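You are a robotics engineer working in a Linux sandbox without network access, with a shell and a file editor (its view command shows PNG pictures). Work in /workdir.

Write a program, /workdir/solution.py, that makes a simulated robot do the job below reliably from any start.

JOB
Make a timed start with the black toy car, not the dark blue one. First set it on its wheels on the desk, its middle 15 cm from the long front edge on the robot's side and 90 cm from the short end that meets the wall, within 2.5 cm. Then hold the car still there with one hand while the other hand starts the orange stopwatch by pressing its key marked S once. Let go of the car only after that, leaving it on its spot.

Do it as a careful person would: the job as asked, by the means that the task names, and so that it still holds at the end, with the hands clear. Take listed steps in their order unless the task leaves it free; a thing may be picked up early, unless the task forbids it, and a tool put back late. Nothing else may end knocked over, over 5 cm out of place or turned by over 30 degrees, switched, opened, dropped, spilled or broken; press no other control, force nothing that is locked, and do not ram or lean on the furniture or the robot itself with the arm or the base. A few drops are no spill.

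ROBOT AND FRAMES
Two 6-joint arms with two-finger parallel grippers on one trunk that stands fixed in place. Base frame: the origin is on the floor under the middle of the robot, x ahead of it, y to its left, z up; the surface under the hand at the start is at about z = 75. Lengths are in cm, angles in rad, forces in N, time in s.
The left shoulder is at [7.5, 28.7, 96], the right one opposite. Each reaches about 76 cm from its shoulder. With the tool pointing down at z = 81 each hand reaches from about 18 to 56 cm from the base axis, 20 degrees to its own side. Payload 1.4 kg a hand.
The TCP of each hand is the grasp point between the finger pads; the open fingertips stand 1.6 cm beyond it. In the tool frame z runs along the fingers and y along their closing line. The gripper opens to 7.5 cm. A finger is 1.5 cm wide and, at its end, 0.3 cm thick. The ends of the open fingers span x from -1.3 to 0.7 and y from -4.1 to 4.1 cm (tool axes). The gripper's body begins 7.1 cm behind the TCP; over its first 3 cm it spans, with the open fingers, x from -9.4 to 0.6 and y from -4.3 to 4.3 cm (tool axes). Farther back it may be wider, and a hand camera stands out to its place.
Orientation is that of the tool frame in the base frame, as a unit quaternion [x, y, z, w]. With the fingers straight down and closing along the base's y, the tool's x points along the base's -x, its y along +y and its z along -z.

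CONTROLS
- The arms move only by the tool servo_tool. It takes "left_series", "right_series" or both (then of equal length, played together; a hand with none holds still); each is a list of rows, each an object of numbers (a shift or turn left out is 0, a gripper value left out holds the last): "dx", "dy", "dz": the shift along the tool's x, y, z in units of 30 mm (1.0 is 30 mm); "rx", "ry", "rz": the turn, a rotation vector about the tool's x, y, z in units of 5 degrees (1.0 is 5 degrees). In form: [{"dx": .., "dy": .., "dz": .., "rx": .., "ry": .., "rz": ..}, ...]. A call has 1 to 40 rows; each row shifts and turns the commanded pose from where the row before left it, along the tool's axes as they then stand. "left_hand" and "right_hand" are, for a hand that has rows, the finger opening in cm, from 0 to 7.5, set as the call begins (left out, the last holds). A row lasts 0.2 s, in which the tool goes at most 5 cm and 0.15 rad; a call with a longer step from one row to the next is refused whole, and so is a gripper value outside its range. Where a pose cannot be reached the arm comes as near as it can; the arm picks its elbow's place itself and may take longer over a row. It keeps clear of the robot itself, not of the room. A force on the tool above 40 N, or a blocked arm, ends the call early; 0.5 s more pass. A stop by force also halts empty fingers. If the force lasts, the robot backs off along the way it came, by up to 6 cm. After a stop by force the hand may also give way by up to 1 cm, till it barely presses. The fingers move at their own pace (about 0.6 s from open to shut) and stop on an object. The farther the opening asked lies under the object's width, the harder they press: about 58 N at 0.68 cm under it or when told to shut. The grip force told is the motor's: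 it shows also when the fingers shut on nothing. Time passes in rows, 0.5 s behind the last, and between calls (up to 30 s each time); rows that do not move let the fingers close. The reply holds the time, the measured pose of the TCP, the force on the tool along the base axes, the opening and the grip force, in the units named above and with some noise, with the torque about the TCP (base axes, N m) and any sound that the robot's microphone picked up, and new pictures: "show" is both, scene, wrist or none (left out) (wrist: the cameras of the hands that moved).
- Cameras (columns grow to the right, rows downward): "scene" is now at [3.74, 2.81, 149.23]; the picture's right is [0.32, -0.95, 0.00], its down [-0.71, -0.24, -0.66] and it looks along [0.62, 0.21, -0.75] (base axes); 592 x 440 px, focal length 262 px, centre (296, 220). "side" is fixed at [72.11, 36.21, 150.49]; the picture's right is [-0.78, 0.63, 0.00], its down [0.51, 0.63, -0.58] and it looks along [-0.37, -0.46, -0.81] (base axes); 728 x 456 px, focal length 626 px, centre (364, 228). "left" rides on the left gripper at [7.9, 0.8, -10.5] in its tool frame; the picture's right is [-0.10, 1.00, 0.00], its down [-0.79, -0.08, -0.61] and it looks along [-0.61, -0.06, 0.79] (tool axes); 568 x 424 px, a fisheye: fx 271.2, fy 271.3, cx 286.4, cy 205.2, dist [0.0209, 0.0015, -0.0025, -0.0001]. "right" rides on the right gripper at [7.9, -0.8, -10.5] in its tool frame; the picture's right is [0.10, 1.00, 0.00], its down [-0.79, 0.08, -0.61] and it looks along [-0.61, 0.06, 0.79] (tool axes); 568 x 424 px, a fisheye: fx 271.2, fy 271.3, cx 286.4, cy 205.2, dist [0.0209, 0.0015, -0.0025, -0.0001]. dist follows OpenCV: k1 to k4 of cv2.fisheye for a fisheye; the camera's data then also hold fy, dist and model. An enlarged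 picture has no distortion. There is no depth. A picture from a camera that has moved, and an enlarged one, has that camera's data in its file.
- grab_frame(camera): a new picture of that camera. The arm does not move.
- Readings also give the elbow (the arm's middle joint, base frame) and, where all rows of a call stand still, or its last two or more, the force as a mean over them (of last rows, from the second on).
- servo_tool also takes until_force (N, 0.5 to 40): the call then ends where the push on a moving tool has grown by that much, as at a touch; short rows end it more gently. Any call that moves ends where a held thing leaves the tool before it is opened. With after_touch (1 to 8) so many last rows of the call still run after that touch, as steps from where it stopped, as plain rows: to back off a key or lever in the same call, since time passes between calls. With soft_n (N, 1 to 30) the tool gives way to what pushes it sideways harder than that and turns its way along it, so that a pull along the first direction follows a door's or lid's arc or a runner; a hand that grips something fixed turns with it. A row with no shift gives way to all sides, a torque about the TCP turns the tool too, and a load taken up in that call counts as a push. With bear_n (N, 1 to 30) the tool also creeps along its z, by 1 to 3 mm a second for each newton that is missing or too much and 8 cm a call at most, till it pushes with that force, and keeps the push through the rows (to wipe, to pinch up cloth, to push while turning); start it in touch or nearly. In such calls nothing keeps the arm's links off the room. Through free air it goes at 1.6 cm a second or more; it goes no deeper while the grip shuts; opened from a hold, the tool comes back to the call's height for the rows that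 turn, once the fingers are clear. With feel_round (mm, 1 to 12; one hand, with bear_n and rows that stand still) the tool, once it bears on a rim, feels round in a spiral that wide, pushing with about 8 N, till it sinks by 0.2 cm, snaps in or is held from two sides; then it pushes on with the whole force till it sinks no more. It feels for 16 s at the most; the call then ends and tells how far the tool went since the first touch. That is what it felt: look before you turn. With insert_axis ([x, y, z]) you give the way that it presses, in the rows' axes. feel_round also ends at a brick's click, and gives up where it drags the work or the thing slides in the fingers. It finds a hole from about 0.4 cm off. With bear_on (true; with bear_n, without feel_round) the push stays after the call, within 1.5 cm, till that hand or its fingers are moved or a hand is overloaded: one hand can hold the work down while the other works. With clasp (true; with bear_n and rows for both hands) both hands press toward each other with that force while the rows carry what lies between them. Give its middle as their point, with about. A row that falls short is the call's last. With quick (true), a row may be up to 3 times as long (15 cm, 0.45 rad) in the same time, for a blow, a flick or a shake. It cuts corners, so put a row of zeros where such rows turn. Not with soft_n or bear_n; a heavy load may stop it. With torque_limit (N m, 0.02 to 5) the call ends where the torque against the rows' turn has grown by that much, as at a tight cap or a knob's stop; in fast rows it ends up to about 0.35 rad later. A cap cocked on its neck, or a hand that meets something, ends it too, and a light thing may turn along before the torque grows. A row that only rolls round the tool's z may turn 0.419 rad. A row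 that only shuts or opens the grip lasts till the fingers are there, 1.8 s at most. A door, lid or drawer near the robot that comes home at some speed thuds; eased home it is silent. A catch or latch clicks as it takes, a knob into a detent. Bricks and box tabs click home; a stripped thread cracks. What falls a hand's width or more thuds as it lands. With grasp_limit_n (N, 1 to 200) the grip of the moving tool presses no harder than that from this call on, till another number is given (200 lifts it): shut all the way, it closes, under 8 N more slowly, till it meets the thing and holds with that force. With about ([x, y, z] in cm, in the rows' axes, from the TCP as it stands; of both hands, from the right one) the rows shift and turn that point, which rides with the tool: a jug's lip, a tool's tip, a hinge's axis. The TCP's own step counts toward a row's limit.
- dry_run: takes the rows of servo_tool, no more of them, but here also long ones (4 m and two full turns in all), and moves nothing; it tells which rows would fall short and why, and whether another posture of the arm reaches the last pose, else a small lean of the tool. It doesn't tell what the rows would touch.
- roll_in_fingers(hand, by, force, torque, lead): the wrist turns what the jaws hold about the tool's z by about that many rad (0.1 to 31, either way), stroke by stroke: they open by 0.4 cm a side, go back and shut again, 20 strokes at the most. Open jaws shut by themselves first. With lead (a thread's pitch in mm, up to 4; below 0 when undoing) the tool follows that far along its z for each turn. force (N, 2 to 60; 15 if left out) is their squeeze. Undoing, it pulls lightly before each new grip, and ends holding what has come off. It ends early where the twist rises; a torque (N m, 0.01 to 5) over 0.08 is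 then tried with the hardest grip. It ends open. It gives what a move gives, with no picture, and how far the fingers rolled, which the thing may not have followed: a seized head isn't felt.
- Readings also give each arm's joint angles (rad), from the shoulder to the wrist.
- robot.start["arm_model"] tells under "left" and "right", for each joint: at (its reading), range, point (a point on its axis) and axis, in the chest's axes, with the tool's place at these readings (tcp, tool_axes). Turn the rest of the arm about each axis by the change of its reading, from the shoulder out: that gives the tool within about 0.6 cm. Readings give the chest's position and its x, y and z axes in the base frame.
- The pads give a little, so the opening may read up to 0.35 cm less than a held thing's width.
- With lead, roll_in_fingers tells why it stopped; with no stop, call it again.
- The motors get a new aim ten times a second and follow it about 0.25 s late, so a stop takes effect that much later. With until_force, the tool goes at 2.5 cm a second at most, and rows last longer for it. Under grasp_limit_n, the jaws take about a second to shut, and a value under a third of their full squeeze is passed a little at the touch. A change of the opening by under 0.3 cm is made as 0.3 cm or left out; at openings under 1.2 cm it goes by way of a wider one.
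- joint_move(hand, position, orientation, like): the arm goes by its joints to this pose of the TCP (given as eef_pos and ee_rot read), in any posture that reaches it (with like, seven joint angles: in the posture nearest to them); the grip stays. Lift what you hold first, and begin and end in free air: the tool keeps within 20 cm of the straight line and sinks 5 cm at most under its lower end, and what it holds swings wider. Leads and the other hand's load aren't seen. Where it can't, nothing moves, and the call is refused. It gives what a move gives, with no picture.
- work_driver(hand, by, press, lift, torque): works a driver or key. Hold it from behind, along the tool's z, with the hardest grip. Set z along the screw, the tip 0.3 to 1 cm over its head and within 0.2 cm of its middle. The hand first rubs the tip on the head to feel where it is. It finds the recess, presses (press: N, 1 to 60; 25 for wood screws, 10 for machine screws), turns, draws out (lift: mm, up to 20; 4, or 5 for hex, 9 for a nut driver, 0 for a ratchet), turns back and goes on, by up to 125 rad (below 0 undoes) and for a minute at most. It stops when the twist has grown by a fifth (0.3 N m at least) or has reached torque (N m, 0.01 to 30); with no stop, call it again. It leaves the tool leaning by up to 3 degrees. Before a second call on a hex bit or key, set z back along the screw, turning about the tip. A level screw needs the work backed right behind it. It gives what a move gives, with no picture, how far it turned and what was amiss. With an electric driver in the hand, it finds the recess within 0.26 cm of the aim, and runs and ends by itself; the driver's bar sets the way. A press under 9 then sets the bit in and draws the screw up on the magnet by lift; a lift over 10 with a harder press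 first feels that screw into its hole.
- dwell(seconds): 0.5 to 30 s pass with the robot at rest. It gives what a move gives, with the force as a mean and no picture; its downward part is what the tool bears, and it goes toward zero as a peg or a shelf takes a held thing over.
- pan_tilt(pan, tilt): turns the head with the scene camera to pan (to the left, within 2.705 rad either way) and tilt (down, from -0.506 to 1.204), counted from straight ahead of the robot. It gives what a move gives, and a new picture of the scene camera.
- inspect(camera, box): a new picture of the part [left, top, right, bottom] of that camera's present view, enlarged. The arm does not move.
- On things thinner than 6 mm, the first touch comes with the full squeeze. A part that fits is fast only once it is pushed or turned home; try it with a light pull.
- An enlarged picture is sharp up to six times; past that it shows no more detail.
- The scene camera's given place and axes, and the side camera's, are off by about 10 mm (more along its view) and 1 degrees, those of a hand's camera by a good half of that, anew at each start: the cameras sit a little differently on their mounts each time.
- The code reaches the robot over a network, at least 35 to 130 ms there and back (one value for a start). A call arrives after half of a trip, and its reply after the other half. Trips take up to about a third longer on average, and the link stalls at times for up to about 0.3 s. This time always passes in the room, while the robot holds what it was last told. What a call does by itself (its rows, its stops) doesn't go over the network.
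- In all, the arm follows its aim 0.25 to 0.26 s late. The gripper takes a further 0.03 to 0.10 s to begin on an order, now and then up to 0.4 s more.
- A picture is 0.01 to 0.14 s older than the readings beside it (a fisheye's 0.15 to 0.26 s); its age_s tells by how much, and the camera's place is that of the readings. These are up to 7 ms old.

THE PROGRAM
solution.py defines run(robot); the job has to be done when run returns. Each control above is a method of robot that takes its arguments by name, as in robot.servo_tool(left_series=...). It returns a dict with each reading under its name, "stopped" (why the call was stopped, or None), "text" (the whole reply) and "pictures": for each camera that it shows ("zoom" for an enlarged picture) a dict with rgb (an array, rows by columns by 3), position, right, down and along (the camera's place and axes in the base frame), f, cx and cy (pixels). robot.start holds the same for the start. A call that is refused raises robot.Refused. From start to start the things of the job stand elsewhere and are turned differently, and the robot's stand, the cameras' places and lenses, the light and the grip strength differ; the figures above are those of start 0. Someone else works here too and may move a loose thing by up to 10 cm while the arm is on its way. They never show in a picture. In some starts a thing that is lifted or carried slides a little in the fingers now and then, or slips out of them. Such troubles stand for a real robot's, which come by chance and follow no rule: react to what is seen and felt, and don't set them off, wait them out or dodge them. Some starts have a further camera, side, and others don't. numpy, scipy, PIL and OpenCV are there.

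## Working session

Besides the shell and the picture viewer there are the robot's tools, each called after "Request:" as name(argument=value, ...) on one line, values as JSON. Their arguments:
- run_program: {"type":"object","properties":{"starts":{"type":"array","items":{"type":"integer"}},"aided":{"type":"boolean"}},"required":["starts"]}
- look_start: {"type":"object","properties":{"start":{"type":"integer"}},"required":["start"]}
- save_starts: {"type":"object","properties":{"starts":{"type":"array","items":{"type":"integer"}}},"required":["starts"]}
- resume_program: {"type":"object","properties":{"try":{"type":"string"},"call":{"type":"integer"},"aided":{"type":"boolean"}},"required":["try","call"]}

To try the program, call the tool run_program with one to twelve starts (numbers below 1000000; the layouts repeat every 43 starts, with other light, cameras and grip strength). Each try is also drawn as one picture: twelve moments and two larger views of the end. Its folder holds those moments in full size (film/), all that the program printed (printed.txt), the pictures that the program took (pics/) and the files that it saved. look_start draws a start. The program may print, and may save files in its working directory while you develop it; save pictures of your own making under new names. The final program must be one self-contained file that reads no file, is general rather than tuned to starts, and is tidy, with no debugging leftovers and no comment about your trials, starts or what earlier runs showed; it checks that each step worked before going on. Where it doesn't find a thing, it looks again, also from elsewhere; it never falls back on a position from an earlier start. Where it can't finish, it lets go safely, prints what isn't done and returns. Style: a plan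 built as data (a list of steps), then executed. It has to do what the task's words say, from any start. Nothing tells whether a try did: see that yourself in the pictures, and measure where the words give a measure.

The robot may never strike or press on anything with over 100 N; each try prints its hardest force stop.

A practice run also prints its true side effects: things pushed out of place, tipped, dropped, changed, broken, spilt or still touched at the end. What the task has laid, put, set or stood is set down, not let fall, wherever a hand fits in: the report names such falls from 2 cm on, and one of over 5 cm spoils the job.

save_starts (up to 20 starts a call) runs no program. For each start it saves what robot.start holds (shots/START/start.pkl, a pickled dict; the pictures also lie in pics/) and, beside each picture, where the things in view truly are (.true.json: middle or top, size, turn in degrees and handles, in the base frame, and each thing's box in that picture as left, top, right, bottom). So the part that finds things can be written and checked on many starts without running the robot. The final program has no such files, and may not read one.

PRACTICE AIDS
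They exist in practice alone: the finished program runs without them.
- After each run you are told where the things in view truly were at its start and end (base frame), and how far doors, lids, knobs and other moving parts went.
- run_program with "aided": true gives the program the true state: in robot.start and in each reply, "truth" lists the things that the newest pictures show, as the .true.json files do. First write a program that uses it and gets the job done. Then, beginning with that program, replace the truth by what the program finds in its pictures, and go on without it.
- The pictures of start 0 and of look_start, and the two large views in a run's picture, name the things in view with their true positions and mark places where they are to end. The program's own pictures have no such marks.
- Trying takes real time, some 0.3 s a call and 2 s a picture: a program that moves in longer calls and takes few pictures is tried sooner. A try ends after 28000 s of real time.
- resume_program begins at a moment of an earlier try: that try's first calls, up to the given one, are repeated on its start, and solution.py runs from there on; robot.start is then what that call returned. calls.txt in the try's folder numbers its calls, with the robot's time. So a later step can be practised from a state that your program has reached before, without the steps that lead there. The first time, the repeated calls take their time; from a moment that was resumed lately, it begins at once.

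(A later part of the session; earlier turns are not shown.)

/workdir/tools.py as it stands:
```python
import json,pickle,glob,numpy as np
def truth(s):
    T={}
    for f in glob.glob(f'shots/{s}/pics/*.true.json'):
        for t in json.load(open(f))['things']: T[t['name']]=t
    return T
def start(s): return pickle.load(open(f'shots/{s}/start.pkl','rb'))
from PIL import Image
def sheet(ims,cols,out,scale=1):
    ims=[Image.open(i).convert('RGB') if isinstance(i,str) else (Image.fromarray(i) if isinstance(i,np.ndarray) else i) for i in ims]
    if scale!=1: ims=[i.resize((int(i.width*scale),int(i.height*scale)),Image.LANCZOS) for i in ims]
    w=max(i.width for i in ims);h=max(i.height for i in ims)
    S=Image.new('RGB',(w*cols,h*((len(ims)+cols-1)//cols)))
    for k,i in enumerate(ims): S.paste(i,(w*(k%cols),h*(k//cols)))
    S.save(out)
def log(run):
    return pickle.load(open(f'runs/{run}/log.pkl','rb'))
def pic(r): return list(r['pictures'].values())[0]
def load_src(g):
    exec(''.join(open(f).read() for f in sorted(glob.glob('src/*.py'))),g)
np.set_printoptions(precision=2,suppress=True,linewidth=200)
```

```bash
cd /workdir && cat src/g_job.py
```

```text
# ---------------------------------------------------------------- the job

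MAP_LOW, MAP_HIGH = (15, -60), (100, 60)
HEAD_LOOKS = [[(0.8, 0.7), (0.5, 0.9), (-0.8, 0.7), (-0.55, 0.9), (0.0, 1.0)],
              [(0.8, 0.7), (-0.8, 0.7), (0.3, 1.1), (-0.3, 1.1), (0.05, 0.95)]]
CAR_LIKENESS, WATCH_LIKENESS = 0.6, 0.75  # the least that a fit has to reach
PERHAPS_THE_CAR, SURELY_THE_CAR = 1.2, 1.5  # ratings of a candidate
ROOF_EDGES = both_sides([(-0.35, 1.0, 1.93)])  # in the car's own axes
HOOK = np.array([-0.5, 0.55, 0.3])  # the tool point that goes to the roof's edge
PINCH = np.array([0.0, 0.0, 1.3])  # the tool point that goes to the car's middle
PRESSING_POINT = np.array([0.45, 0.0, 1.6])  # the tool point that goes to the key
JAWS_OPEN, LIGHT_GRIP, FIRM_GRIP = 5.6, 2, 20
TIP_CLEARANCE = 0.58  # of the fingertips over the desk, in an upright grasp
CARRY_HEIGHT = 1.9
SEATING_DRIFT = 0.5  # the soft wrist yields outward as it presses down
HOOK_PUSH = 2.5  # how far the command lies beyond the roof; the stretched arm yields about 1 cm a newton


# How the car sits in the hand: the pinch's height over the wheels, the car's yaw from the hand's, the hand's tilt.
Hold = namedtuple("Hold", "height turn tilt")


class Job:
    """What is known of the desk and the things on it, and the steps that act on them."""

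    def __init__(self, robot):
        self.rig = Rig(robot)
        self.hands = [Hand(self.rig, "left"), Hand(self.rig, "right")]
        self.head_looks = itertools.cycle(HEAD_LOOKS)
        self.presser = self.holder = self.head_view = self.desk = self.grain = self.clutter = None
        self.car = self.watch = None  # x, y, yaw
        self.hold = None
        self.not_the_car = []
        self.spare_wanted = 3.0  # of the arm's reach, in a grasp
        self.started = False

    # ------------------------------------------------------------ looking

    def head_zoom(self, xy, focal):
        zoom = self.rig.zoom("scene", self.head_view, above_desk(xy[:2]), focal)
        return zoom.nudged(self.desk.mount)

    @staticmethod
    def withdraw(hand):
        if hand.where()[2] < DESK_Z + 6:
            hand.rise(4, 0.6)
        if hand.where()[2] < DESK_Z + 12:
            hand.rise(DESK_Z + 15 - hand.where()[2], 2.0)
        hand.park()

    def let_go(self):
        """Opens the hand that holds the car, after lowering it to the desk if need be."""
        hand = self.holder
        if hand.opening > 1.0:
            drop = hand.where(PINCH)[2] - DESK_Z - self.hold.height
            if drop > 0.4:
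                hand.push_down(drop + 0.8)
            hand.ease()
            hand.grip(JAWS_OPEN)
        self.hold = None

    def clear_hands(self):
        """Takes both hands to the sides, the one at the car last."""
        for hand in sorted(self.hands, key=lambda h: h is self.holder):
            if hand is self.holder and self.hold:
                self.let_go()
            self.withdraw(hand)

    def survey_desk(self):
        views = [self.rig.view("pan_tilt", pan=pan, tilt=tilt) for pan, tilt in next(self.head_looks)]
        self.desk = Desk(views)
        if not self.desk.trusted:
            raise Unfinished("the desk's edges were not found")
        self.head_view = views[-1].nudged(self.desk.mount)
        dbg_desk(self)  #DBG

    def find_things(self):
        """Maps the desk with the head camera. Where that leaves a doubt, the hands look from other places."""
        tiles = [self.head_zoom((x, y), 1050) for x in (38, 66) for y in (-35, 0, 35)]
        self.grain = GrainMap(tiles, MAP_LOW, MAP_HIGH)
        self.clutter = Clutter(tiles, MAP_LOW, MAP_HIGH)
        (self.car, rating), self.watch = self.pick_car(self.clutter), self.pick_watch(tiles)
        for hand, y in itertools.product(self.hands, (8, 30)):
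            if rating > SURELY_THE_CAR and self.watch is not None:
                break
            hand.move(PINCH, above_desk((46, y * hand.side), 22), (-1.2 * hand.side, 0, 0.35 * hand.side), 3.0)
            view, free = hand.look(self.grain)
            hand.park()
            self.car, rating = max((self.car, rating),
                                   self.pick_car(Clutter([view], MAP_LOW, MAP_HIGH, free), view, free), key=MERIT)
            if self.watch is None:
                self.watch = self.pick_watch([view], free)
        if self.car is None or self.watch is None:
            raise Unfinished(f"the {'black car' if self.car is None else 'stopwatch'} was not found")
        self.clutter.measure(self.car)
        self.presser, self.holder = self.hands if self.watch[1] > self.desk.spot[1] else self.hands[::-1]
        dbg_things(self)  #DBG

    def pick_car(self, clutter, view=None, free=None):
        """The pose of the candidate that is most like a car without being blue (or None), and its rating."""
        best = (None, PERHAPS_THE_CAR)
        candidates = [(score, guess) for score, guess in clutter.car_candidates()
                      if self.desk.measure(guess)[0] > 3
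                      and min(distance(guess[:2], hand.base[:2]) for hand in self.hands) < 80]
        for score, guess in candidates[:8]:
            pose, quality, blue = fit_car(view or self.head_zoom(guess, 1400), guess, free)
            note("candidate", pose, "s%.2f q%.2f b%.2f" % (score, quality, blue))  #DBG
            if quality > CAR_LIKENESS and blue < BLUE_PAINT:
                doubts = sum(distance(pose[:2], xy) < 3 for xy in self.not_the_car)
                best = max(best, (pose, score + quality - 0.15 * doubts), key=MERIT)
                if best[1] > SURELY_THE_CAR + 0.3:
                    break
        return best

    @staticmethod
    def pick_watch(views, free=None):
        grid = Grid(MAP_LOW, MAP_HIGH, 0.3)
        pose, likeness = max((find_watch(view, grid, free) for view in views), key=MERIT)
        return pose if likeness > WATCH_LIKENESS else None

    def see_car(self, hand):
        """Renews the car's pose with a hand's camera."""
        view, free = hand.look(self.grain)
        pose, quality, _ = fit_car(view, self.car, free)
        dbg_car(self, hand, view, free, pose, quality, _)  #DBG
        if quality < CAR_LIKENESS:
            pose = self.pick_car(Clutter([view], self.car[:2] - 18, self.car[:2] + 18, free), view, free)[0]
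        if pose is None or distance(pose[:2], self.car[:2]) > 3.5:
            self.not_the_car.append(self.car[:2])
            raise Unfinished("the black car is not where it was")
        self.car = pose

    def see_watch(self, hand):
        """Renews the stopwatch's pose with a hand's camera."""
        view, free = hand.look(self.grain)
        pose, likeness = fit_watch(view, self.watch, free)
        dbg_watch(self, hand, view, free, pose, likeness)  #DBG
        if likeness < WATCH_LIKENESS:
            pose = self.pick_watch([view], free)
        if pose is None or distance(pose[:2], self.watch[:2]) > 3.5:
            self.watch = self.watch if pose is None else pose
            raise Unfinished("the stopwatch is not where it was")
        self.watch = pose

    def sight_fingertips(self):
        places = Grid((34, -40), (48, 40), 2.0).points(8.0).reshape(-1, 3)
        for hand in (self.presser, self.holder):
            merit = np.minimum(self.clutter.room(places), 10) - 0.1 * np.abs(places[:, 1] - 20 * hand.side)
            for yaw in (1.0, -1.0, 0.0):
                if not hand.sighted:
                    self.travel(hand, PINCH, places[merit.argmax()], (yaw * hand.side, 0, 0))
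                    hand.grip(7.5)
                    hand.sight_fingertips()
            if not hand.sighted:
                raise Unfinished(f"the {hand.name} fingertips were not seen")
            if hand is self.presser:
                hand.park()

    # ------------------------------------------------------------ moving

    def travel(self, hand, point, place, stance):
        """Takes a free hand to a place, high enough for whatever stands on the way."""
        way = np.linspace(hand.where(point), place, 20)
        height = max(DESK_Z + min(self.clutter.top(way, 8).max(), 16) + 5, place[2] + 3)
        if way[0, 2] < height - 2:
            hand.rise(height - way[0, 2], 2.0)
        hand.move(point, np.r_[place[:2], height], stance, 2.5)
        hand.move(point, place, stance, 1.5)

    @staticmethod
    def home_in(hand, see, aim, stages):
        """Comes down on a thing by (height, tolerance) stages; aim gives the tool point, its place and the stance."""
        for height, tolerance in stages:
            for attempt in range(8):
                point, place, stance = aim()
                miss = hand.miss(point, place + height * UP, stance)
                note("  miss", height, miss, np.degrees(stance), np.degrees(hand.stance))  #DBG
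                if np.linalg.norm(miss) < tolerance * (1 + attempt / 8):
                    break
                hand.trim(point, place + height * UP, stance)
                see(hand)
            else:
                raise Unfinished(f"the {hand.name} hand did not get to its place")

    # ------------------------------------------------------------ the car

    def grasps(self, xy, slopes):
        """Stances for a grasp across the car if it stood at xy, their heights, and the reach they leave to spare."""
        options = stances([self.car[2], self.car[2] + np.pi], (-20, -10, 0, 10, 20), slopes)
        points = (hand_points(JAWS_OPEN) - PINCH) @ tool_axes(options).transpose(0, 2, 1)
        heights = TIP_CLEARANCE - points[..., 2].min(1) - 0.8 * np.abs(options[:, 2])
        places = above_desk(xy)[..., None, :] + heights[:, None] * UP
        return options, heights, self.holder.spare_reach(PINCH, places, options)

    def can_grasp(self, xy, spare, room):
        jaws = placed([(x, y, 0) for x in (-1.5, 1.5) for y in (-3.4, 3.4)], [0, 0, self.car[2]])
        return ((self.grasps(xy, (-8, 0, 8))[2].max(-1) > spare)
                & (self.clutter.room(above_desk(xy)[..., None, :] + jaws).min(-1) > room))

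    def best_grasp(self):
        """The most upright stance that leaves some reach to spare, and its height."""
        options, heights, spare = self.grasps(self.car[:2], np.arange(-12, 13, 2))
        costs = (options[:, 1] / 0.2) ** 2 + (options[:, 2] / 0.12) ** 2 + 1.5 * np.maximum(3.5 - spare, 0) ** 2
        choice = self.least_cramped(self.holder, PINCH, above_desk(self.car[:2], 1.0), options, costs)
        note("  best grasp", np.degrees(options[choice]), spare[choice])  #DBG
        return options[choice], heights[choice]

    def least_cramped(self, hand, point, place, options, costs):
        """The index of the stance with the least cost, counting how near the hand comes to other things."""
        points = place + (hand_points(hand.opening) - point) @ tool_axes(options).transpose(0, 2, 1)
        costs = costs + self.clutter.intrusion(points[:, 32:])
        if not np.isfinite(costs.min()):
            raise Unfinished(f"the {hand.name} hand cannot reach there")
        return int(costs.argmin())

    def slide_route(self):
        """The way to a place where the hand can grasp the car. It shuns things and far-off places."""
        grid = Grid(self.car[:2] - 28, self.car[:2] + 29, 1.0)
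        cells = grid.points()[..., :2]
        reach = distance(cells, self.holder.base[:2])
        room = self.clutter.room(above_desk(cells)[..., None, :] + placed(CAR_BODY, [0, 0, self.car[2]])).min(-1)
        goal = self.can_grasp(cells, self.spare_wanted + 3.0, 1.7) & (room > 2.2)
        return Route(grid, goal, room, np.exp(np.maximum(reach - 60, 0) / 4))

    def far_roof_edge(self):
        edges = placed(ROOF_EDGES, self.car)
        return edges[distance(edges, self.holder.base).argmax()]

    def hook_stance(self, flank, place, yaw):
        """The steepest stance near this yaw that gets the fingers' flank to a place and clears other things."""
        hand = self.holder
        options = stances(hand.bearing(place) - hand.side * np.arange(1.5, 2.15, 0.05), [0], hand.side * np.arange(40, 71))
        costs = (4 * np.maximum(1.0 - hand.spare_reach(flank, place, options), 0) + 3 * np.abs(options[:, 2])
                 + np.abs(wrapped(2 * (options[:, 0] - yaw))))
        return options[self.least_cramped(hand, flank, place, options, costs)]

    def draw_car_near(self):
        """If the car stands too far off or too cramped for a grasp, slides it with the fingers laid over its roof."""
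        hand = self.holder
        if self.can_grasp(self.car[:2], self.spare_wanted, 0.8):
            return
        route, flank = self.slide_route(), HOOK * [1, -hand.side, 1]
        hand.grip(0.0)
        stance = self.hook_stance(flank, self.far_roof_edge(), self.car[2])
        self.travel(hand, flank, self.far_roof_edge() + 6 * UP, stance)
        self.see_car(hand)
        yaw = self.car[2]
        stance = self.hook_stance(flank, self.far_roof_edge(), yaw)
        self.home_in(hand, self.see_car, lambda: (flank, self.far_roof_edge(), stance), [(2.8, 0.5)])
        edge_to_middle = (above_desk(self.car[:2]) - self.far_roof_edge()) @ turn(self.car[2] * UP)
        hand.trim(flank, self.far_roof_edge(), stance, hop=False)
        for _ in range(20):
            ahead, last = route.ahead(self.car, 3.0)
            stride = ahead - self.car[:2]
            if last and np.linalg.norm(stride) < 0.8:
                break
            place = hand.where(flank) + np.r_[stride, 0]
            lead = np.r_[1.0 * unit(stride) - 0.9 * heading(hand.bearing(place)), -HOOK_PUSH]
            hand.move(flank, place + lead, self.hook_stance(flank, place, yaw), 0.5)
            view, free = hand.look(self.grain)
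            self.car[2] += wrapped(2 * (hand.stance[0] - self.car[2])) / 2
            self.car[:2] = (hand.where(flank) + turn(self.car[2] * UP) @ edge_to_middle)[:2]
            seen, quality, _ = fit_car(view, self.car, free)
            dbg_car(self, hand, view, free, seen, quality, 0)  #DBG
            note("  stride", stride, seen - self.car, np.degrees(hand.stance))  #DBG
            if quality < 0.5 or distance(seen[:2], self.car[:2]) > 2.0:
                break
        hand.rise(6, 0.6)
        self.see_car(hand)
        hand.forget_errors()
        if not self.can_grasp(self.car[:2], self.spare_wanted - 1.5, 0.5):
            raise Unfinished("the car did not come along")

    def grasp_car(self):
        hand = self.holder
        self.travel(hand, PINCH, above_desk(self.car[:2], 7), self.best_grasp()[0])
        hand.grip(JAWS_OPEN)
        self.see_car(hand)
        stance, height = self.best_grasp()

        def aim():
            stance[0] += wrapped(2 * (self.car[2] - stance[0])) / 2
            return PINCH, above_desk(self.car[:2], height), stance

        if hand.spare_reach(*aim()) < 1.2:
            self.spare_wanted += 2
            raise Unfinished("the car stands too far off for a grasp")
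        self.home_in(hand, self.see_car, aim, [(2.6, 0.4)])
        hand.trim(*aim(), hop=False)
        for _ in range(4):
            self.see_car(hand)
            miss = hand.miss(*aim())
            note("  grasp miss", miss, height)  #DBG
            if miss[2] > -0.25:
                break
            hand.push_down(-miss[2])
        if abs(miss[2]) > 0.5 or np.linalg.norm(miss) > 1.0:
            raise Unfinished("the fingers did not come down beside the car")
        self.hold = Hold(hand.where(PINCH)[2] - DESK_Z, self.car[2] - stance[0], hand.stance[1:])
        hand.grip(0.0, FIRM_GRIP)
        self.check_grip()
        hand.look(self.grain)
        self.hold = self.hold._replace(height=hand.where(PINCH)[2] - DESK_Z)

    def check_grip(self):
        note("  grip", self.holder.opening, self.rig.readings[self.holder.name + "_grip_force"], *map(_G["T"].get("black toy car", {}).get, ("centre", "tilt")))  #DBG
        if not CAR_WIDTH - 0.8 < self.holder.opening < CAR_WIDTH + 0.4:
            raise Unfinished("the car is not between the fingers")

    def pressing_stance(self, avoid):
        """A stance for the key that keeps the camera on the display's side and the hand away from these points."""
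        hand, key = self.presser, placed(KEY_S, self.watch)
        options = stances(np.radians(np.arange(-180, 180, 15)), (12, 25), (-10, 0, 10))
        points = key + (hand_points(0.0) - PRESSING_POINT) @ tool_axes(options).transpose(0, 2, 1)
        gap = distance(points[:, :, None], avoid).min((1, 2))
        costs = (np.abs(wrapped(options[:, 0] - self.watch[2] + np.pi / 2)) + 4 * np.abs(options[:, 1:]).sum(1)
                 + np.maximum(7 - gap, 0))
        costs[hand.spare_reach(PRESSING_POINT, key + 5 * UP, options) < 3] = np.inf
        return options[self.least_cramped(hand, PRESSING_POINT, key, options, costs)]

    def carry_car(self):
        """Carries the car low and round other things, turning the hand so as to leave room at the stopwatch."""
        hand, spot = self.holder, above_desk(self.desk.spot, self.hold.height + CARRY_HEIGHT)
        options = stances(np.radians(np.arange(-180, 180, 10)), *np.degrees(self.hold.tilt)[:, None])
        points = spot + (hand_points(CAR_WIDTH) - PINCH) @ tool_axes(options).transpose(0, 2, 1)
        gap = distance(points[..., :2], self.watch[:2]).min(1)
        costs = np.abs(options[:, 0] - hand.stance[0]) + np.maximum(18 - gap, 0)
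        costs[hand.spare_reach(PINCH, spot, options) < 3] = np.inf
        final = options[self.least_cramped(hand, PINCH, spot, options, costs)]
        grid = Grid(self.desk.spot - [10, 50], self.desk.spot + [45, 50], 1.0)
        cells = grid.points()[..., :2]
        route = Route(grid, distance(cells, self.desk.spot) < 0.5, self.clutter.room(cells) - CAR_LENGTH / 2 - 1)
        place, stance, arrived = np.r_[self.car[:2], spot[2]], hand.stance, False
        for _ in range(20):
            hand.move(PINCH, place, stance, 1.0)
            self.check_grip()
            hand.look(self.grain)
            if arrived:
                break
            place[:2], arrived = route.ahead(place, 8.0)
        hand.move(PINCH, spot, final, 2.0)
        self.check_grip()
        hand.look(self.grain)

    def set_car_down(self):
        """Stands the car on its spot and keeps hold of it. A light grip lets it settle on all four wheels."""
        hand, spot = self.holder, self.desk.spot
        place = above_desk(spot - SEATING_DRIFT * heading(hand.bearing(spot)), self.hold.height)
        stance = np.r_[hand.stance[0], self.hold.tilt]
        for tolerance in (0.7, 0.8, 1.0, 1.3):
            self.home_in(hand, lambda h: h.look(self.grain), lambda: (PINCH, place, stance), [(1.2, 0.5)])
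            hand.push_down(hand.where(PINCH)[2] - place[2] + 0.6)
            hand.grip(0.0, LIGHT_GRIP)
            hand.push_down(1.0)
            hand.ease()
            hand.grip(0.0, FIRM_GRIP)
            hand.push_down(0.5)
            self.check_grip()
            self.car = np.r_[hand.where(PINCH)[:2], hand.stance[0] + self.hold.turn]
            self.see_car(hand)
            if distance(self.car[:2], spot) < tolerance:
                return
            place[:2] += spot - self.car[:2]
            hand.rise(2.0, 0.5)
        raise Unfinished("the car did not come to stand on its spot")

    def check_car_held_on_spot(self):
        self.check_grip()
        self.see_car(self.holder)
        if (distance(self.car[:2], self.desk.spot) > SPOT_TOLERANCE - 0.7
                or self.holder.where(PINCH)[2] > DESK_Z + self.hold.height + 0.6):
            raise Unfinished("the car is not standing on its spot")

    # ------------------------------------------------------------ the stopwatch

    def stopwatch_runs(self, picture):
        earlier = picture()
        self.rig.call("dwell", seconds=1.3)
        return digits_change(earlier, picture(), self.watch)

    def aim_at_key(self):
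        """Brings the free hand's shut fingertips to just over the key marked S."""
        hand = self.presser
        if self.started:
            return
        self.withdraw(hand)
        found = self.pick_watch([self.head_zoom(self.watch, 1050)])
        self.watch = self.watch if found is None else found
        stance = self.pressing_stance(self.holder.where(hand_points(CAR_WIDTH)))
        hand.grip(0.0)
        self.travel(hand, PRESSING_POINT, placed(KEY_S, self.watch) + 7 * UP, stance)
        self.see_watch(hand)
        self.home_in(hand, self.see_watch, lambda: (PRESSING_POINT, placed(KEY_S, self.watch), stance),
                     [(3.0, 1.0), (1.0, 0.25)])

    def press_key(self):
        """One press: the fingers only go deeper until the key clicks or the display runs, and then lift."""
        hand = self.presser
        if self.started:
            return
        hand.heard = ""
        for extra in (1.25, 0.8, 0.8, 1.0, 1.2):
            self.see_watch(hand)
            miss = hand.where(PRESSING_POINT) - placed(KEY_S, self.watch)
            if np.linalg.norm(miss[:2]) > 0.7:
                break
            hand.push_down(max(miss[2], 0) + extra)
            self.started = "click" in hand.heard or self.stopwatch_runs(lambda: hand.zoom(above_desk(self.watch[:2], 2), 800))
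            note("PRESS", extra, hand.heard, _G["T"].get("stopwatch start-stop key", {}).get("now"))  #DBG
            if self.started:
                break
        hand.rise(6, 1.0)
        if not self.started:
            self.withdraw(hand)
            self.check_stopwatch()
            self.started = True

    def check_car_on_spot(self):
        pose, quality, _ = fit_car(self.head_zoom(self.car, 1400), self.car)
        note("final", self.desk.measure(pose), quality)  #DBG
        if quality < 0.5 or distance(pose[:2], self.desk.spot) > SPOT_TOLERANCE:
            raise Unfinished("the car is not on its spot")

    def check_stopwatch(self):
        if not self.stopwatch_runs(lambda: self.head_zoom(self.watch, 1500)):
            raise Unfinished("the display is not seen to run")


# ---------------------------------------------------------------- the plan

Step = namedtuple("Step", "name aim act retry_from")
PLAN = [
    Step("clear", "clear the view of the desk", Job.clear_hands, "clear"),
    Step("survey", "measure the desk", Job.survey_desk, "survey"),
    Step("find", "find the black car and the stopwatch", Job.find_things, "clear"),
    Step("sight", "sight the fingertips", Job.sight_fingertips, "clear"),
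    Step("draw", "bring the car within grasp", Job.draw_car_near, "clear"),
    Step("grasp", "grasp the car", Job.grasp_car, "clear"),
    Step("carry", "carry the car to its spot", Job.carry_car, "clear"),
    Step("set", "set the car on its wheels and hold it", Job.set_car_down, "clear"),
    Step("aim", "aim the other hand at the key S", Job.aim_at_key, "aim"),
    Step("hold", "hold the car still on its spot", Job.check_car_held_on_spot, "clear"),
    Step("press", "start the stopwatch", Job.press_key, "aim"),
    Step("let go", "let go of the car and clear the hands", Job.clear_hands, "let go"),
    Step("car", "see that the car is on its spot", Job.check_car_on_spot, "clear"),
    Step("watch", "see that the stopwatch runs", Job.check_stopwatch, "watch"),
]
TRIES_PER_STEP = 7


def run(robot):
    job, setbacks, index = Job(robot), Counter(), 0
    while index < len(PLAN):
        step = PLAN[index]
        note("==", step.act.__name__, job.rig.readings["clock"])  #DBG
        try:
            step.act(job)
            index += 1
        except (Unfinished, ValueError, cv2.error) as trouble:
            print(f"Could not {step.aim}: {trouble}.")
            note("FAILED", trouble)  #DBG
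            setbacks[index] += 1
            if setbacks[index] == TRIES_PER_STEP:
                with contextlib.suppress(Unfinished):
                    job.clear_hands()
                print("Not done:", "; ".join(left.aim for left in PLAN[index:]))
                dbg_end(job)  #DBG
                return
            index = [other.name for other in PLAN].index(step.retry_from)
    print("The car stands on its spot and the stopwatch runs.")
    dbg_end(job)  #DBG
```

```bash
cd /workdir && cat src/a_base.py src/f_hand.py
```

```text
import contextlib
import copy
import itertools
from collections import Counter, namedtuple
from operator import itemgetter

import cv2
import numpy as np
from scipy import ndimage
from scipy.optimize import least_squares, minimize
from scipy.spatial.transform import Rotation

DESK_Z = 75.0
DESK_DEPTH, DESK_LENGTH = 75.7, 183.0
SPOT_FROM_FRONT, SPOT_FROM_WALL_END, SPOT_TOLERANCE = 15.0, 90.0, 2.5
UP = np.array([0.0, 0.0, 1.0])
MERIT = itemgetter(1)  # of a (result, merit) pair


class Unfinished(Exception):
    """A step of the job could not be done."""


# ---------------------------------------------------------------- geometry

def turn(vector):
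    return Rotation.from_rotvec(vector).as_matrix()


def turn_vector(matrix):
    return Rotation.from_matrix(matrix).as_rotvec()


def heading(angle):
    return np.array([np.cos(angle), np.sin(angle)])


def unit(v):
    return v / np.maximum(np.linalg.norm(v, axis=-1, keepdims=True), 1e-9)


def distance(a, b):
    return np.linalg.norm(np.subtract(a, b), axis=-1)


def wrapped(angle):
    return (angle + np.pi) % (2 * np.pi) - np.pi


def above_desk(xy, height=0.0):
    xy = np.asarray(xy, float)
    return np.concatenate([xy, np.full(xy.shape[:-1] + (1,), DESK_Z + height)], -1)


def placed(points, pose):
    """A thing's own points (z from the desk up) for its pose (x, y, yaw)."""
    return np.asarray(points, float) @ turn(pose[2] * UP).T + above_desk(pose[:2])


class View:
    """A picture and the camera that took it."""

    def __init__(self, picture):
        self.rgb = np.ascontiguousarray(picture["rgb"], np.uint8)
        self.place = np.array(picture["position"], float)
        axes = np.column_stack([picture["right"], picture["down"], picture["along"]])
        self.axes = Rotation.from_matrix(axes).as_matrix()
        self.focal = np.array([picture["f"], picture.get("fy", picture["f"])], float)
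        self.centre = np.array([picture["cx"], picture["cy"]], float) - 0.5
        self.dist = np.array(picture["dist"], float) if picture.get("model") == "fisheye" else None

    def at(self, place, axes):
        other = copy.copy(self)
        other.place, other.axes = place, axes
        return other

    def nudged(self, change):
        """The camera turned by change[:3] and shifted by change[3:], in its own axes."""
        return self.at(self.place + self.axes @ change[3:6], self.axes @ turn(change[:3]))

    def _bend(self, angle):
        return 1 + sum(k * angle ** (2 * i + 2) for i, k in enumerate(self.dist))

    def project(self, points):
        v = (np.asarray(points, float) - self.place) @ self.axes
        if self.dist is None:
            flat = v[..., :2] / np.maximum(v[..., 2:], 1e-3)
        else:
            angle = np.arctan2(np.linalg.norm(v[..., :2], axis=-1, keepdims=True), v[..., 2:])
            angle = np.minimum(angle, 1.6)
            flat = unit(v[..., :2]) * angle * self._bend(angle)
        return flat * self.focal + self.centre

    def rays(self, pixels):
        flat = (np.asarray(pixels, float) - self.centre) / self.focal
        if self.dist is None:
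            v = np.concatenate([flat, np.ones_like(flat[..., :1])], -1)
        else:
            angle = bent = np.linalg.norm(flat, axis=-1, keepdims=True)
            for _ in range(5):
                angle = bent / self._bend(angle)
            v = np.concatenate([unit(flat) * np.sin(angle), np.cos(angle)], -1)
        return unit(v) @ self.axes.T

    def hit(self, pixels, height=0.0):
        """Where the pixels' rays meet the level plane that high over the desk."""
        ray = self.rays(pixels)
        return self.place + ray * (DESK_Z + height - self.place[2]) / np.minimum(ray[..., 2:], -1e-3)

    def shows(self, pixels, margin=2):
        rows, cols = self.rgb.shape[:2]
        seen = np.all((pixels >= margin) & (pixels <= np.array([cols, rows]) - 1 - margin), -1)
        if self.dist is not None:
            seen &= np.linalg.norm((pixels - self.centre) / self.focal, axis=-1) < 1.03
        return seen

    def sample(self, points, image=None):
        """The picture at a 2-D array of points, and which of them it shows."""
        pixels = np.clip(self.project(points), -1e4, 1e4).astype(np.float32)
        image = self.rgb if image is None else image
        values = cv2.remap(np.asarray(image, np.float32), pixels, None, cv2.INTER_LINEAR,
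                           borderMode=cv2.BORDER_REPLICATE)
        return values, self.shows(pixels)


class Grid:
    """A raster on the desk: rows run along the base's x, columns along its y."""

    def __init__(self, low, high, cell):
        self.low, self.cell = np.array(low, float), cell
        self.shape = tuple(np.round((np.array(high) - self.low) / cell).astype(int))

    def xy(self, index):
        return self.low + np.asarray(index, float) * self.cell

    def index(self, xy):
        return (np.asarray(xy, float)[..., :2] - self.low) / self.cell

    def points(self, height=0.0):
        return above_desk(self.xy(np.moveaxis(np.indices(self.shape), 0, -1)), height)


def blur(image, sigma):
    return cv2.GaussianBlur(np.asarray(image, np.float32), (0, 0), sigma)


def disc(radius):
    return cv2.getStructuringElement(cv2.MORPH_ELLIPSE, (2 * int(radius) + 1,) * 2)


# ---------------------------------------------------------------- the robot

def tool_axes(stance):
    """A stance is (yaw, lean, slope): the fingers point down, lean toward yaw, and close along a sloped line."""
    stance = np.asarray(stance, float)
    rotation = Rotation.from_euler("ZXY", stance.reshape(-1, 3)[:, [0, 2, 1]] * [1, 1, -1])
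    return (rotation.as_matrix() * [-1, 1, -1]).reshape(stance.shape + (3,))


def stance_of(axes):
    return Rotation.from_matrix(axes * [-1, 1, -1]).as_euler("ZXY")[[0, 2, 1]] * [1, -1, 1]


def tilt_and_twist(axes):
    """The fingers' tilt from straight down (a level rotation vector) and, third, the yaw that is left."""
    tilt = unit(np.cross(-UP, axes[:, 2])) * np.arccos(np.clip(-axes[2, 2], -1, 1))
    return tilt + stance_of(turn(-tilt) @ axes)[0] * UP


def stances(yaws, leans, slopes):
    """Every combination; the yaws are in radians, the leans and slopes in degrees."""
    return np.array(list(itertools.product(wrapped(np.asarray(yaws)), np.radians(leans), np.radians(slopes))))


def finger(opening, side):
    """A finger's corners in the tool frame, four to a cross-section, from its flat end back."""
    sections = [(1.6, -0.8, 0.3), (-1.4, -3.4, 0.9), (-4.5, -6.0, 2.3), (-7.1, -6.0, 2.3)]
    corners = [(x, y, z) for z, back, thick in sections for x in (back, 0.7) for y in (0.0, thick)]
    return (np.array(corners) + [0, opening / 2, 0]) * [1, side, 1]


GRIPPER_BODY = np.array(list(itertools.product((-9.4, -4.4, 0.6), (-4.6, 0, 4.6), (-6.4, -10.0))))
WRIST_AND_CAMERA = np.array(list(itertools.product((-8, -1), (-4, 4), (-15, -20)))
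                            + list(itertools.product((5, 10), (-2, 2), (-10, -13))), float)


def hand_points(opening):
    return np.vstack([finger(opening, 1), finger(opening, -1), GRIPPER_BODY, WRIST_AND_CAMERA])


class Rig:
    """The robot and its newest readings."""

    def __init__(self, robot):
        self.robot, self.readings = robot, dict(robot.start)

    def call(self, control, **arguments):
        try:
            reply = getattr(self.robot, control)(**arguments)
        except self.robot.Refused as refusal:
            raise Unfinished(f"{control} was refused: {refusal}") from refusal
        self.readings.update(reply)
        dbg_call(control, arguments, reply)  #DBG
        return reply

    def view(self, control, **arguments):
        return View(next(iter(self.call(control, **arguments)["pictures"].values())))

    def zoom(self, camera, view, point, focal):
        """An enlarged picture around a point, given a present view of that camera."""
        size = np.array(view.rgb.shape[1::-1])
        half = size / 2 * view.focal[0] / focal
        middle = np.clip(view.project(point), half, size - half)
        return self.view("inspect", camera=camera, box=[int(v) for v in np.r_[middle - half, middle + half]])


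class Hand:
    """An arm with its gripper and camera. Its poses are those of the grain map, as its camera last found them."""

    STRETCH, BEND, ROLL = 51.1, 1.76, 2.04  # the limits of what _posture tells

    def __init__(self, rig, name):
        self.rig, self.name = rig, name
        self.side = 1 if name == "left" else -1
        self.base = np.array([6.0, 30.0 * self.side, rig.readings["chest position"][2]])
        self.forget_errors()
        self.command = tcp, axes = self._read()
        view = View(rig.robot.start["pictures"][name])
        self.camera = view.at((view.place - tcp) @ axes, axes.T @ view.axes)  # in the tool frame
        self.sighted = False
        self.heard = ""

    def forget_errors(self):
        """The offset and skew lead from the pose as read to the true pose. They hold for one posture only."""
        self.offset, self.skew, self.located = np.zeros(3), np.eye(3), False

    def _read(self):
        readings = self.rig.readings
        return (np.array(readings[f"{self.name}_eef_pos"], float),
                Rotation.from_quat(readings[f"{self.name}_ee_rot"]).as_matrix())

    @property
    def opening(self):
        return self.rig.readings[f"{self.name}_gripper_width"]

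    @property
    def axes(self):
        return self.skew @ self._read()[1]

    @property
    def stance(self):
        return stance_of(self.axes)

    def where(self, points=(0, 0, 0)):
        """Where points of the tool frame are."""
        return self._read()[0] + self.offset + np.asarray(points, float) @ self.axes.T

    def bearing(self, xy):
        return np.arctan2(xy[1] - self.base[1], xy[0] - self.base[0])

    def _as_read(self, point, place, stance):
        """The TCP's pose, in the terms of the readings, that puts a tool point at place."""
        axes = tool_axes(stance)
        return place - axes @ point - self.offset, self.skew.T @ axes

    def _posture(self, tcp, axes):
        """How far a pose stretches the arm, and bends and rolls the wrist."""
        x, z = axes[..., 0], axes[..., 2]
        wrist = tcp - 16.63 * z - 4.4 * x
        outward = unit((wrist - self.base) * [1, 1, 0])
        across = np.cross(UP, outward)
        link = unit(z - (z * across).sum(-1, keepdims=True) * across)
        arm = wrist - 7.4 * link - self.base - 2 * outward
        stretch = np.linalg.norm(arm, axis=-1)
        forearm = np.arctan2(arm[..., 2], (arm * outward).sum(-1)) - np.arccos(np.minimum(stretch / 51.6, 1))
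        bend = forearm - np.arctan2(link[..., 2], (link * outward).sum(-1))
        unrolled = np.cross(across, link)
        return stretch, bend, np.arctan2((np.cross(unrolled, x) * z).sum(-1), (unrolled * x).sum(-1))

    def spare_reach(self, point, place, stance):
        """How much farther the arm could stretch with a tool point at place; below 0 if it can't get there."""
        stretch, bend, roll = self._posture(*self._as_read(point, place, stance))
        return np.minimum.reduce([self.STRETCH - stretch, 50 * (self.BEND - bend), 50 * (self.ROLL - np.abs(roll))])

    def _reachable(self, tcp, axes):
        """A nearby pose that is within the arm's limits."""
        for _ in range(150):
            stretch, bend, roll = self._posture(tcp, axes)
            outward = np.r_[heading(self.bearing(tcp)), 0]
            if abs(roll) > self.ROLL:
                axes = axes @ turn(-0.01 * np.sign(roll) * UP)
            elif bend > self.BEND:
                axes = turn(0.01 * np.cross(outward, UP)) @ axes
            elif stretch > self.STRETCH:
                tcp = tcp - (stretch - self.STRETCH + 0.02) * outward
            else:
                break
        return tcp, axes

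    def miss(self, point, place, stance):
        """How far a tool point is from place, or from as near to it as the arm gets."""
        tcp, axes = self._reachable(*self._as_read(point, place, stance))
        return tcp + self.offset + self.skew @ axes @ point - self.where(point)

    # ------------------------------------------------------------ moving

    def _play(self, rows, end, **options):
        """Runs rows that take the command to end. After a stop or a shortfall it lies where the arm is."""
        for first in range(0, len(rows), 40):
            reply = self.rig.call("servo_tool", **{f"{self.name}_series": rows[first:first + 40]}, **options)
            self.heard += str(reply.get("heard", ""))
            if reply["stopped"] or "out of reach" in reply["text"]:
                self.command = self._read()
                harmless = not reply["stopped"] or "blocked" in reply["stopped"]
                if not harmless or distance(self.command[0], end[0]) > 4:
                    raise Unfinished(f"the {self.name} arm {reply['stopped'] or 'fell short'}")
                return
        self.command = end

    def _follow(self, poses, pace):
        """Commands the TCP straight through these poses at pace cm a row, and lets the arm settle."""
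        path = [self.command]
        for tcp, axes in poses:
            start, begin = path[-1][0], tilt_and_twist(path[-1][1])
            change = tilt_and_twist(axes) - begin
            count = int(max(distance(tcp, start) / pace, np.abs(change).sum() / min(0.05 * pace, 0.12))) + 1
            for share in np.arange(1, count + 1) / count:
                angles = begin + share * change
                turned = turn(angles * [1, 1, 0]) @ tool_axes([angles[2], 0, 0])
                path.append(self._reachable(start + share * (tcp - start), turned))
        rows = []
        for (here, held), (there, turned) in zip(path, path[1:]):
            row = np.r_[(there - here) @ held / 3, np.degrees(turn_vector(held.T @ turned)) / 5]
            rows.append(dict(zip(("dx", "dy", "dz", "rx", "ry", "rz"), row.tolist())))
        self._play(rows + [{}] * 2, path[-1])

    def move(self, point, place, stance, pace):
        """Commands a tool point to place."""
        self._follow([self._as_read(point, place, stance)], pace)

    def trim(self, point, place, stance, hop=True):
        """Adds what is still missing to the command. A hop makes the joints' friction act as it did before."""
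        (tcp, axes), (now, held) = self._reachable(*self._as_read(point, place, stance)), self._read()
        tcp, axes = self.command[0] + tcp - now, axes @ held.T @ self.command[1]
        lift = 0.042 * distance(tcp[:2], self.base[:2])
        detour = [turn(self.bearing(tcp) * UP) @ [-1.0, -1.5 * self.side, lift], 0.6 * lift * UP] if hop else []
        self._follow([(tcp + shift, axes) for shift in detour] + [(tcp, axes)], 0.6)

    def push_down(self, by):
        self._follow([(self.command[0] - by * UP, self.command[1])], 0.4)

    def ease(self):
        """Takes the strain out of the arm."""
        self._follow([self._read()], 0.4)

    def rise(self, by, pace):
        """Takes the strain out of the arm and lifts the hand, in one motion."""
        tcp, axes = self._read()
        self._follow([(tcp, axes), (tcp + by * UP, axes)], pace)

    def grip(self, opening, force=200):
        self._play([{}] * 5, self.command, grasp_limit_n=force, **{f"{self.name}_hand": opening})

    def park(self):
        self.forget_errors()
        self.move(np.zeros(3), [20, 46 * self.side, DESK_Z + 25], (0.84 * self.side, 0, 0), 3.0)

    # ------------------------------------------------------------ seeing

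    def _mounted(self, view):
        return view.at(self.where(self.camera.place), self.axes @ self.camera.axes)

    def zoom(self, point, focal):
        return self._mounted(self.rig.zoom(self.name, self._mounted(self.camera), point, focal))

    def unhidden(self, view):
        """The pixels that the gripper leaves free."""
        fingers = [finger(self.opening, side) for side in (1, -1)]
        hulls = [GRIPPER_BODY] + [f[:8] for f in fingers] + [f[4:] for f in fingers]
        return cv2.dilate(outline(view, [self.where(h) for h in hulls]), disc(4)) == 0

    def look(self, grain_map):
        """A new picture, placed on the map, and its free pixels. It renews the arm's errors."""
        view = self._mounted(self.rig.view("grab_frame", camera=self.name))
        free = self.unhidden(view)
        lever = self.camera.place @ self.camera.axes
        spread = np.block([[0.05 * np.eye(3), np.zeros((3, 3))], [0.05 * np.cross(np.eye(3), lever).T, 1.3 * np.eye(3)]])
        for share in (0.4, 1.0) if self.located else (1.0,):
            found = grain_map.locate(view, free & bare_desk(view), share * spread)
            self.located = found is not None
            if self.located:
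                self.skew = found.axes @ view.axes.T @ self.skew
                self.offset = found.place - found.axes @ lever - self._read()[0]
                break
        dbg_look(self, grain_map)  #DBG
        return found or view, free

    def sight_fingertips(self):
        """Finds how the camera sits on the gripper, if the open fingertips stand out against the desk."""
        tips = np.array([(0.58, side * (self.opening / 2 + 0.15), 1.4) for side in (-1, 1)])
        view = self.rig.zoom(self.name, self.camera, tips.mean(0), 580).at(self.camera.place, self.camera.axes)
        pixels = [fingertip_pixel(view, near) for near in view.project(tips)]
        if None not in pixels:
            usual = np.r_[[0.01] * 3, [0.6] * 3]
            error = least_squares(lambda p: np.r_[(view.nudged(p * usual).project(tips) - pixels).ravel(), p],
                                  np.zeros(6)).x
            note("mount", self.name, error * usual)  #DBG
            if np.abs(error).max() < 4:
                self.camera, self.sighted = self.camera.nudged(error * usual), True


def fingertip_pixel(view, near):
    """The point of a dark wedge that reaches up to about this pixel, or None."""
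    left, upper = np.maximum(near.astype(int) - [70, 90], 0)
    red = blur(view.rgb[upper:upper + 220, left:left + 140, 0], 1.0)
    dark = cv2.morphologyEx(np.uint8(red < np.percentile(red, [5, 70]).mean()), cv2.MORPH_OPEN, disc(3))
    labels = ndimage.label(dark)[0]
    dark = np.isin(labels, labels[-1]) & (labels > 0)
    top = int(dark.any(1).argmax())
    if not 5 < top < len(dark) - 20 or not 18 < dark[top + 20].sum() < 45:
        return None
    return left + np.nonzero(dark[top:top + 5])[1].mean(), upper + top
```

```bash
cd /workdir && cat an.py fault.txt && grep -E "^ *desk|^desk|spot" runs/016_start72/out.txt | cut -c1-240 | head; python an.py 016 | cut -c1-220; ls runs/016_start72
```

```text
import sys,re,glob
from tools import *
for d in sorted(glob.glob('runs/%s_*'%sys.argv[1])):
    L=log(d[5:]); first={}; last={}; jumps=[]; mx={}
    for i,(c,r) in enumerate(L):
        for t in r.get('truth') or []:
            n=t['name']
            if 'centre' not in t or 'wheel' in n or 'key' in n or n=='pen': continue
            p=np.array(t['centre']); first.setdefault(n,p)
            mx[n]=max(mx.get(n,0),np.linalg.norm(p-first[n]))
            last[n]=p
    txt=open(d+'/out.txt').read()
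    sec=txt.split('== set_car_down')[-1].split('== aim')[0]
    P=np.array([[float(v) for v in m.split()] for m in re.findall(r'pinch \[([^\]]*)\]',sec)])
    st=re.findall(r'miss 1.2 \[[^\]]*\] \[([^\]]*)\]',sec)
    spot=np.array([float(v) for v in re.findall(r'desk \[([^\]]*)\]',txt)[-1].split()])
    goal=last['oak desk'][:2]+[-22.85,1.5]
    tilt=re.findall(r'grip .*\] (\d+)',txt)
    c0=[t['centre'] for c,r in L if c=='grab_frame' for t in r.get('truth') or [] if t['name']=='black toy car'][:1]
    print(d[9:],'moved %.1f'%np.linalg.norm(first['black toy car']-c0[0]),'seats',sec.count('car#'),end=' ')
    print('','err',(last['black toy car'][:2]-goal),'drift',P[-1,:2]-spot if len(P) else None,np.array(st[-1].split(),float).round() if st else None,'tilt',tilt[-1:],{n:round(float(v),1) for n,v in mx.items() if v>0.25 and n!='black toy car'})

_F=Counter()
_ft=Job.find_things; _pc=Job.pick_car; _pw=Job.pick_watch; _ps=Job.pressing_stance
def _pick_car(j,cl,view=None,free=None):
    _F['pc']+=1
    return None if _F['pc']==1 else _pc(j,cl,view,free)
def _pick_watch(j,views,free=None):
    _F['pw']+=1
    return None if _F['pw']==1 else _pw(j,views,free)
def _find(j):
    _ft(j); _F['ft']+=1
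    if _F['ft']==1: j.car[:2]+=[-2,-7]
def _stance(j,avoid):
    _F['ps']+=1
    if _F['ps']==1: j.watch[:2]+=[2,-9]
    if _F['ps']==2: j.watch[:2]+=[-2.4,0]
    return _ps(j,avoid)
Job.pick_car=_pick_car; Job.pick_watch=_pick_watch; Job.pressing_stance=_stance
PLAN[2]=PLAN[2]._replace(act=_find)
desk [41.   -5.28] 0.5261872414685402 {'front': 484, 'wall': 130, 'back': 330, 'free': 181}
== check_car_held_on_spot 162.8
== check_car_on_spot 193.8
start106 moved 0.0 seats 1  err [0.55 0.6 ] drift [0.35 0.24] [-90. -10.   0.] tilt ['3'] {}
start68 moved 0.0 seats 1  err [0.65 0.2 ] drift [ 0.53 -0.01] [140.  -0.  -8.] tilt ['0'] {}
start69 moved 0.0 seats 2  err [0.65 0.2 ] drift [ 0.5  -0.18] [140.   0. -12.] tilt ['0'] {}
start70 moved 0.0 seats 1  err [0.55 0.4 ] drift [0.3  0.06] [ 1. 10. -6.] tilt ['0'] {}
start71 moved 0.0 seats 2  err [-0.35  0.3 ] drift [-0.29 -0.26] [-10.  10.   8.] tilt ['0'] {}
start72 moved 0.0 seats 1  err [ 1.65 -0.3 ] drift [0.58 0.16] [150.   0.  -6.] tilt ['1'] {}
start73 moved 0.0 seats 1  err [0.35 0.3 ] drift [0.49 0.05] [150.  -0.  -4.] tilt ['1'] {}
start74 moved 0.0 seats 2  err [-0.45  0.1 ] drift [-0.31 -0.55] [-30.  -0.  12.] tilt ['0'] {}
start88 moved 0.0 seats 2  err [0.65 0.7 ] drift [0.26 0.27] [140.   0. -12.] tilt ['0'] {}
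start90 moved 0.0 seats 2  err [-0.15 -0.1 ] drift [-0.18 -0.45] [-70. -10.  -0.] tilt ['0'] {}
calls.txt
film
film.png
ims.pkl
log.pkl
out.txt
pics
printed.txt
solution.py
views.pkl
```

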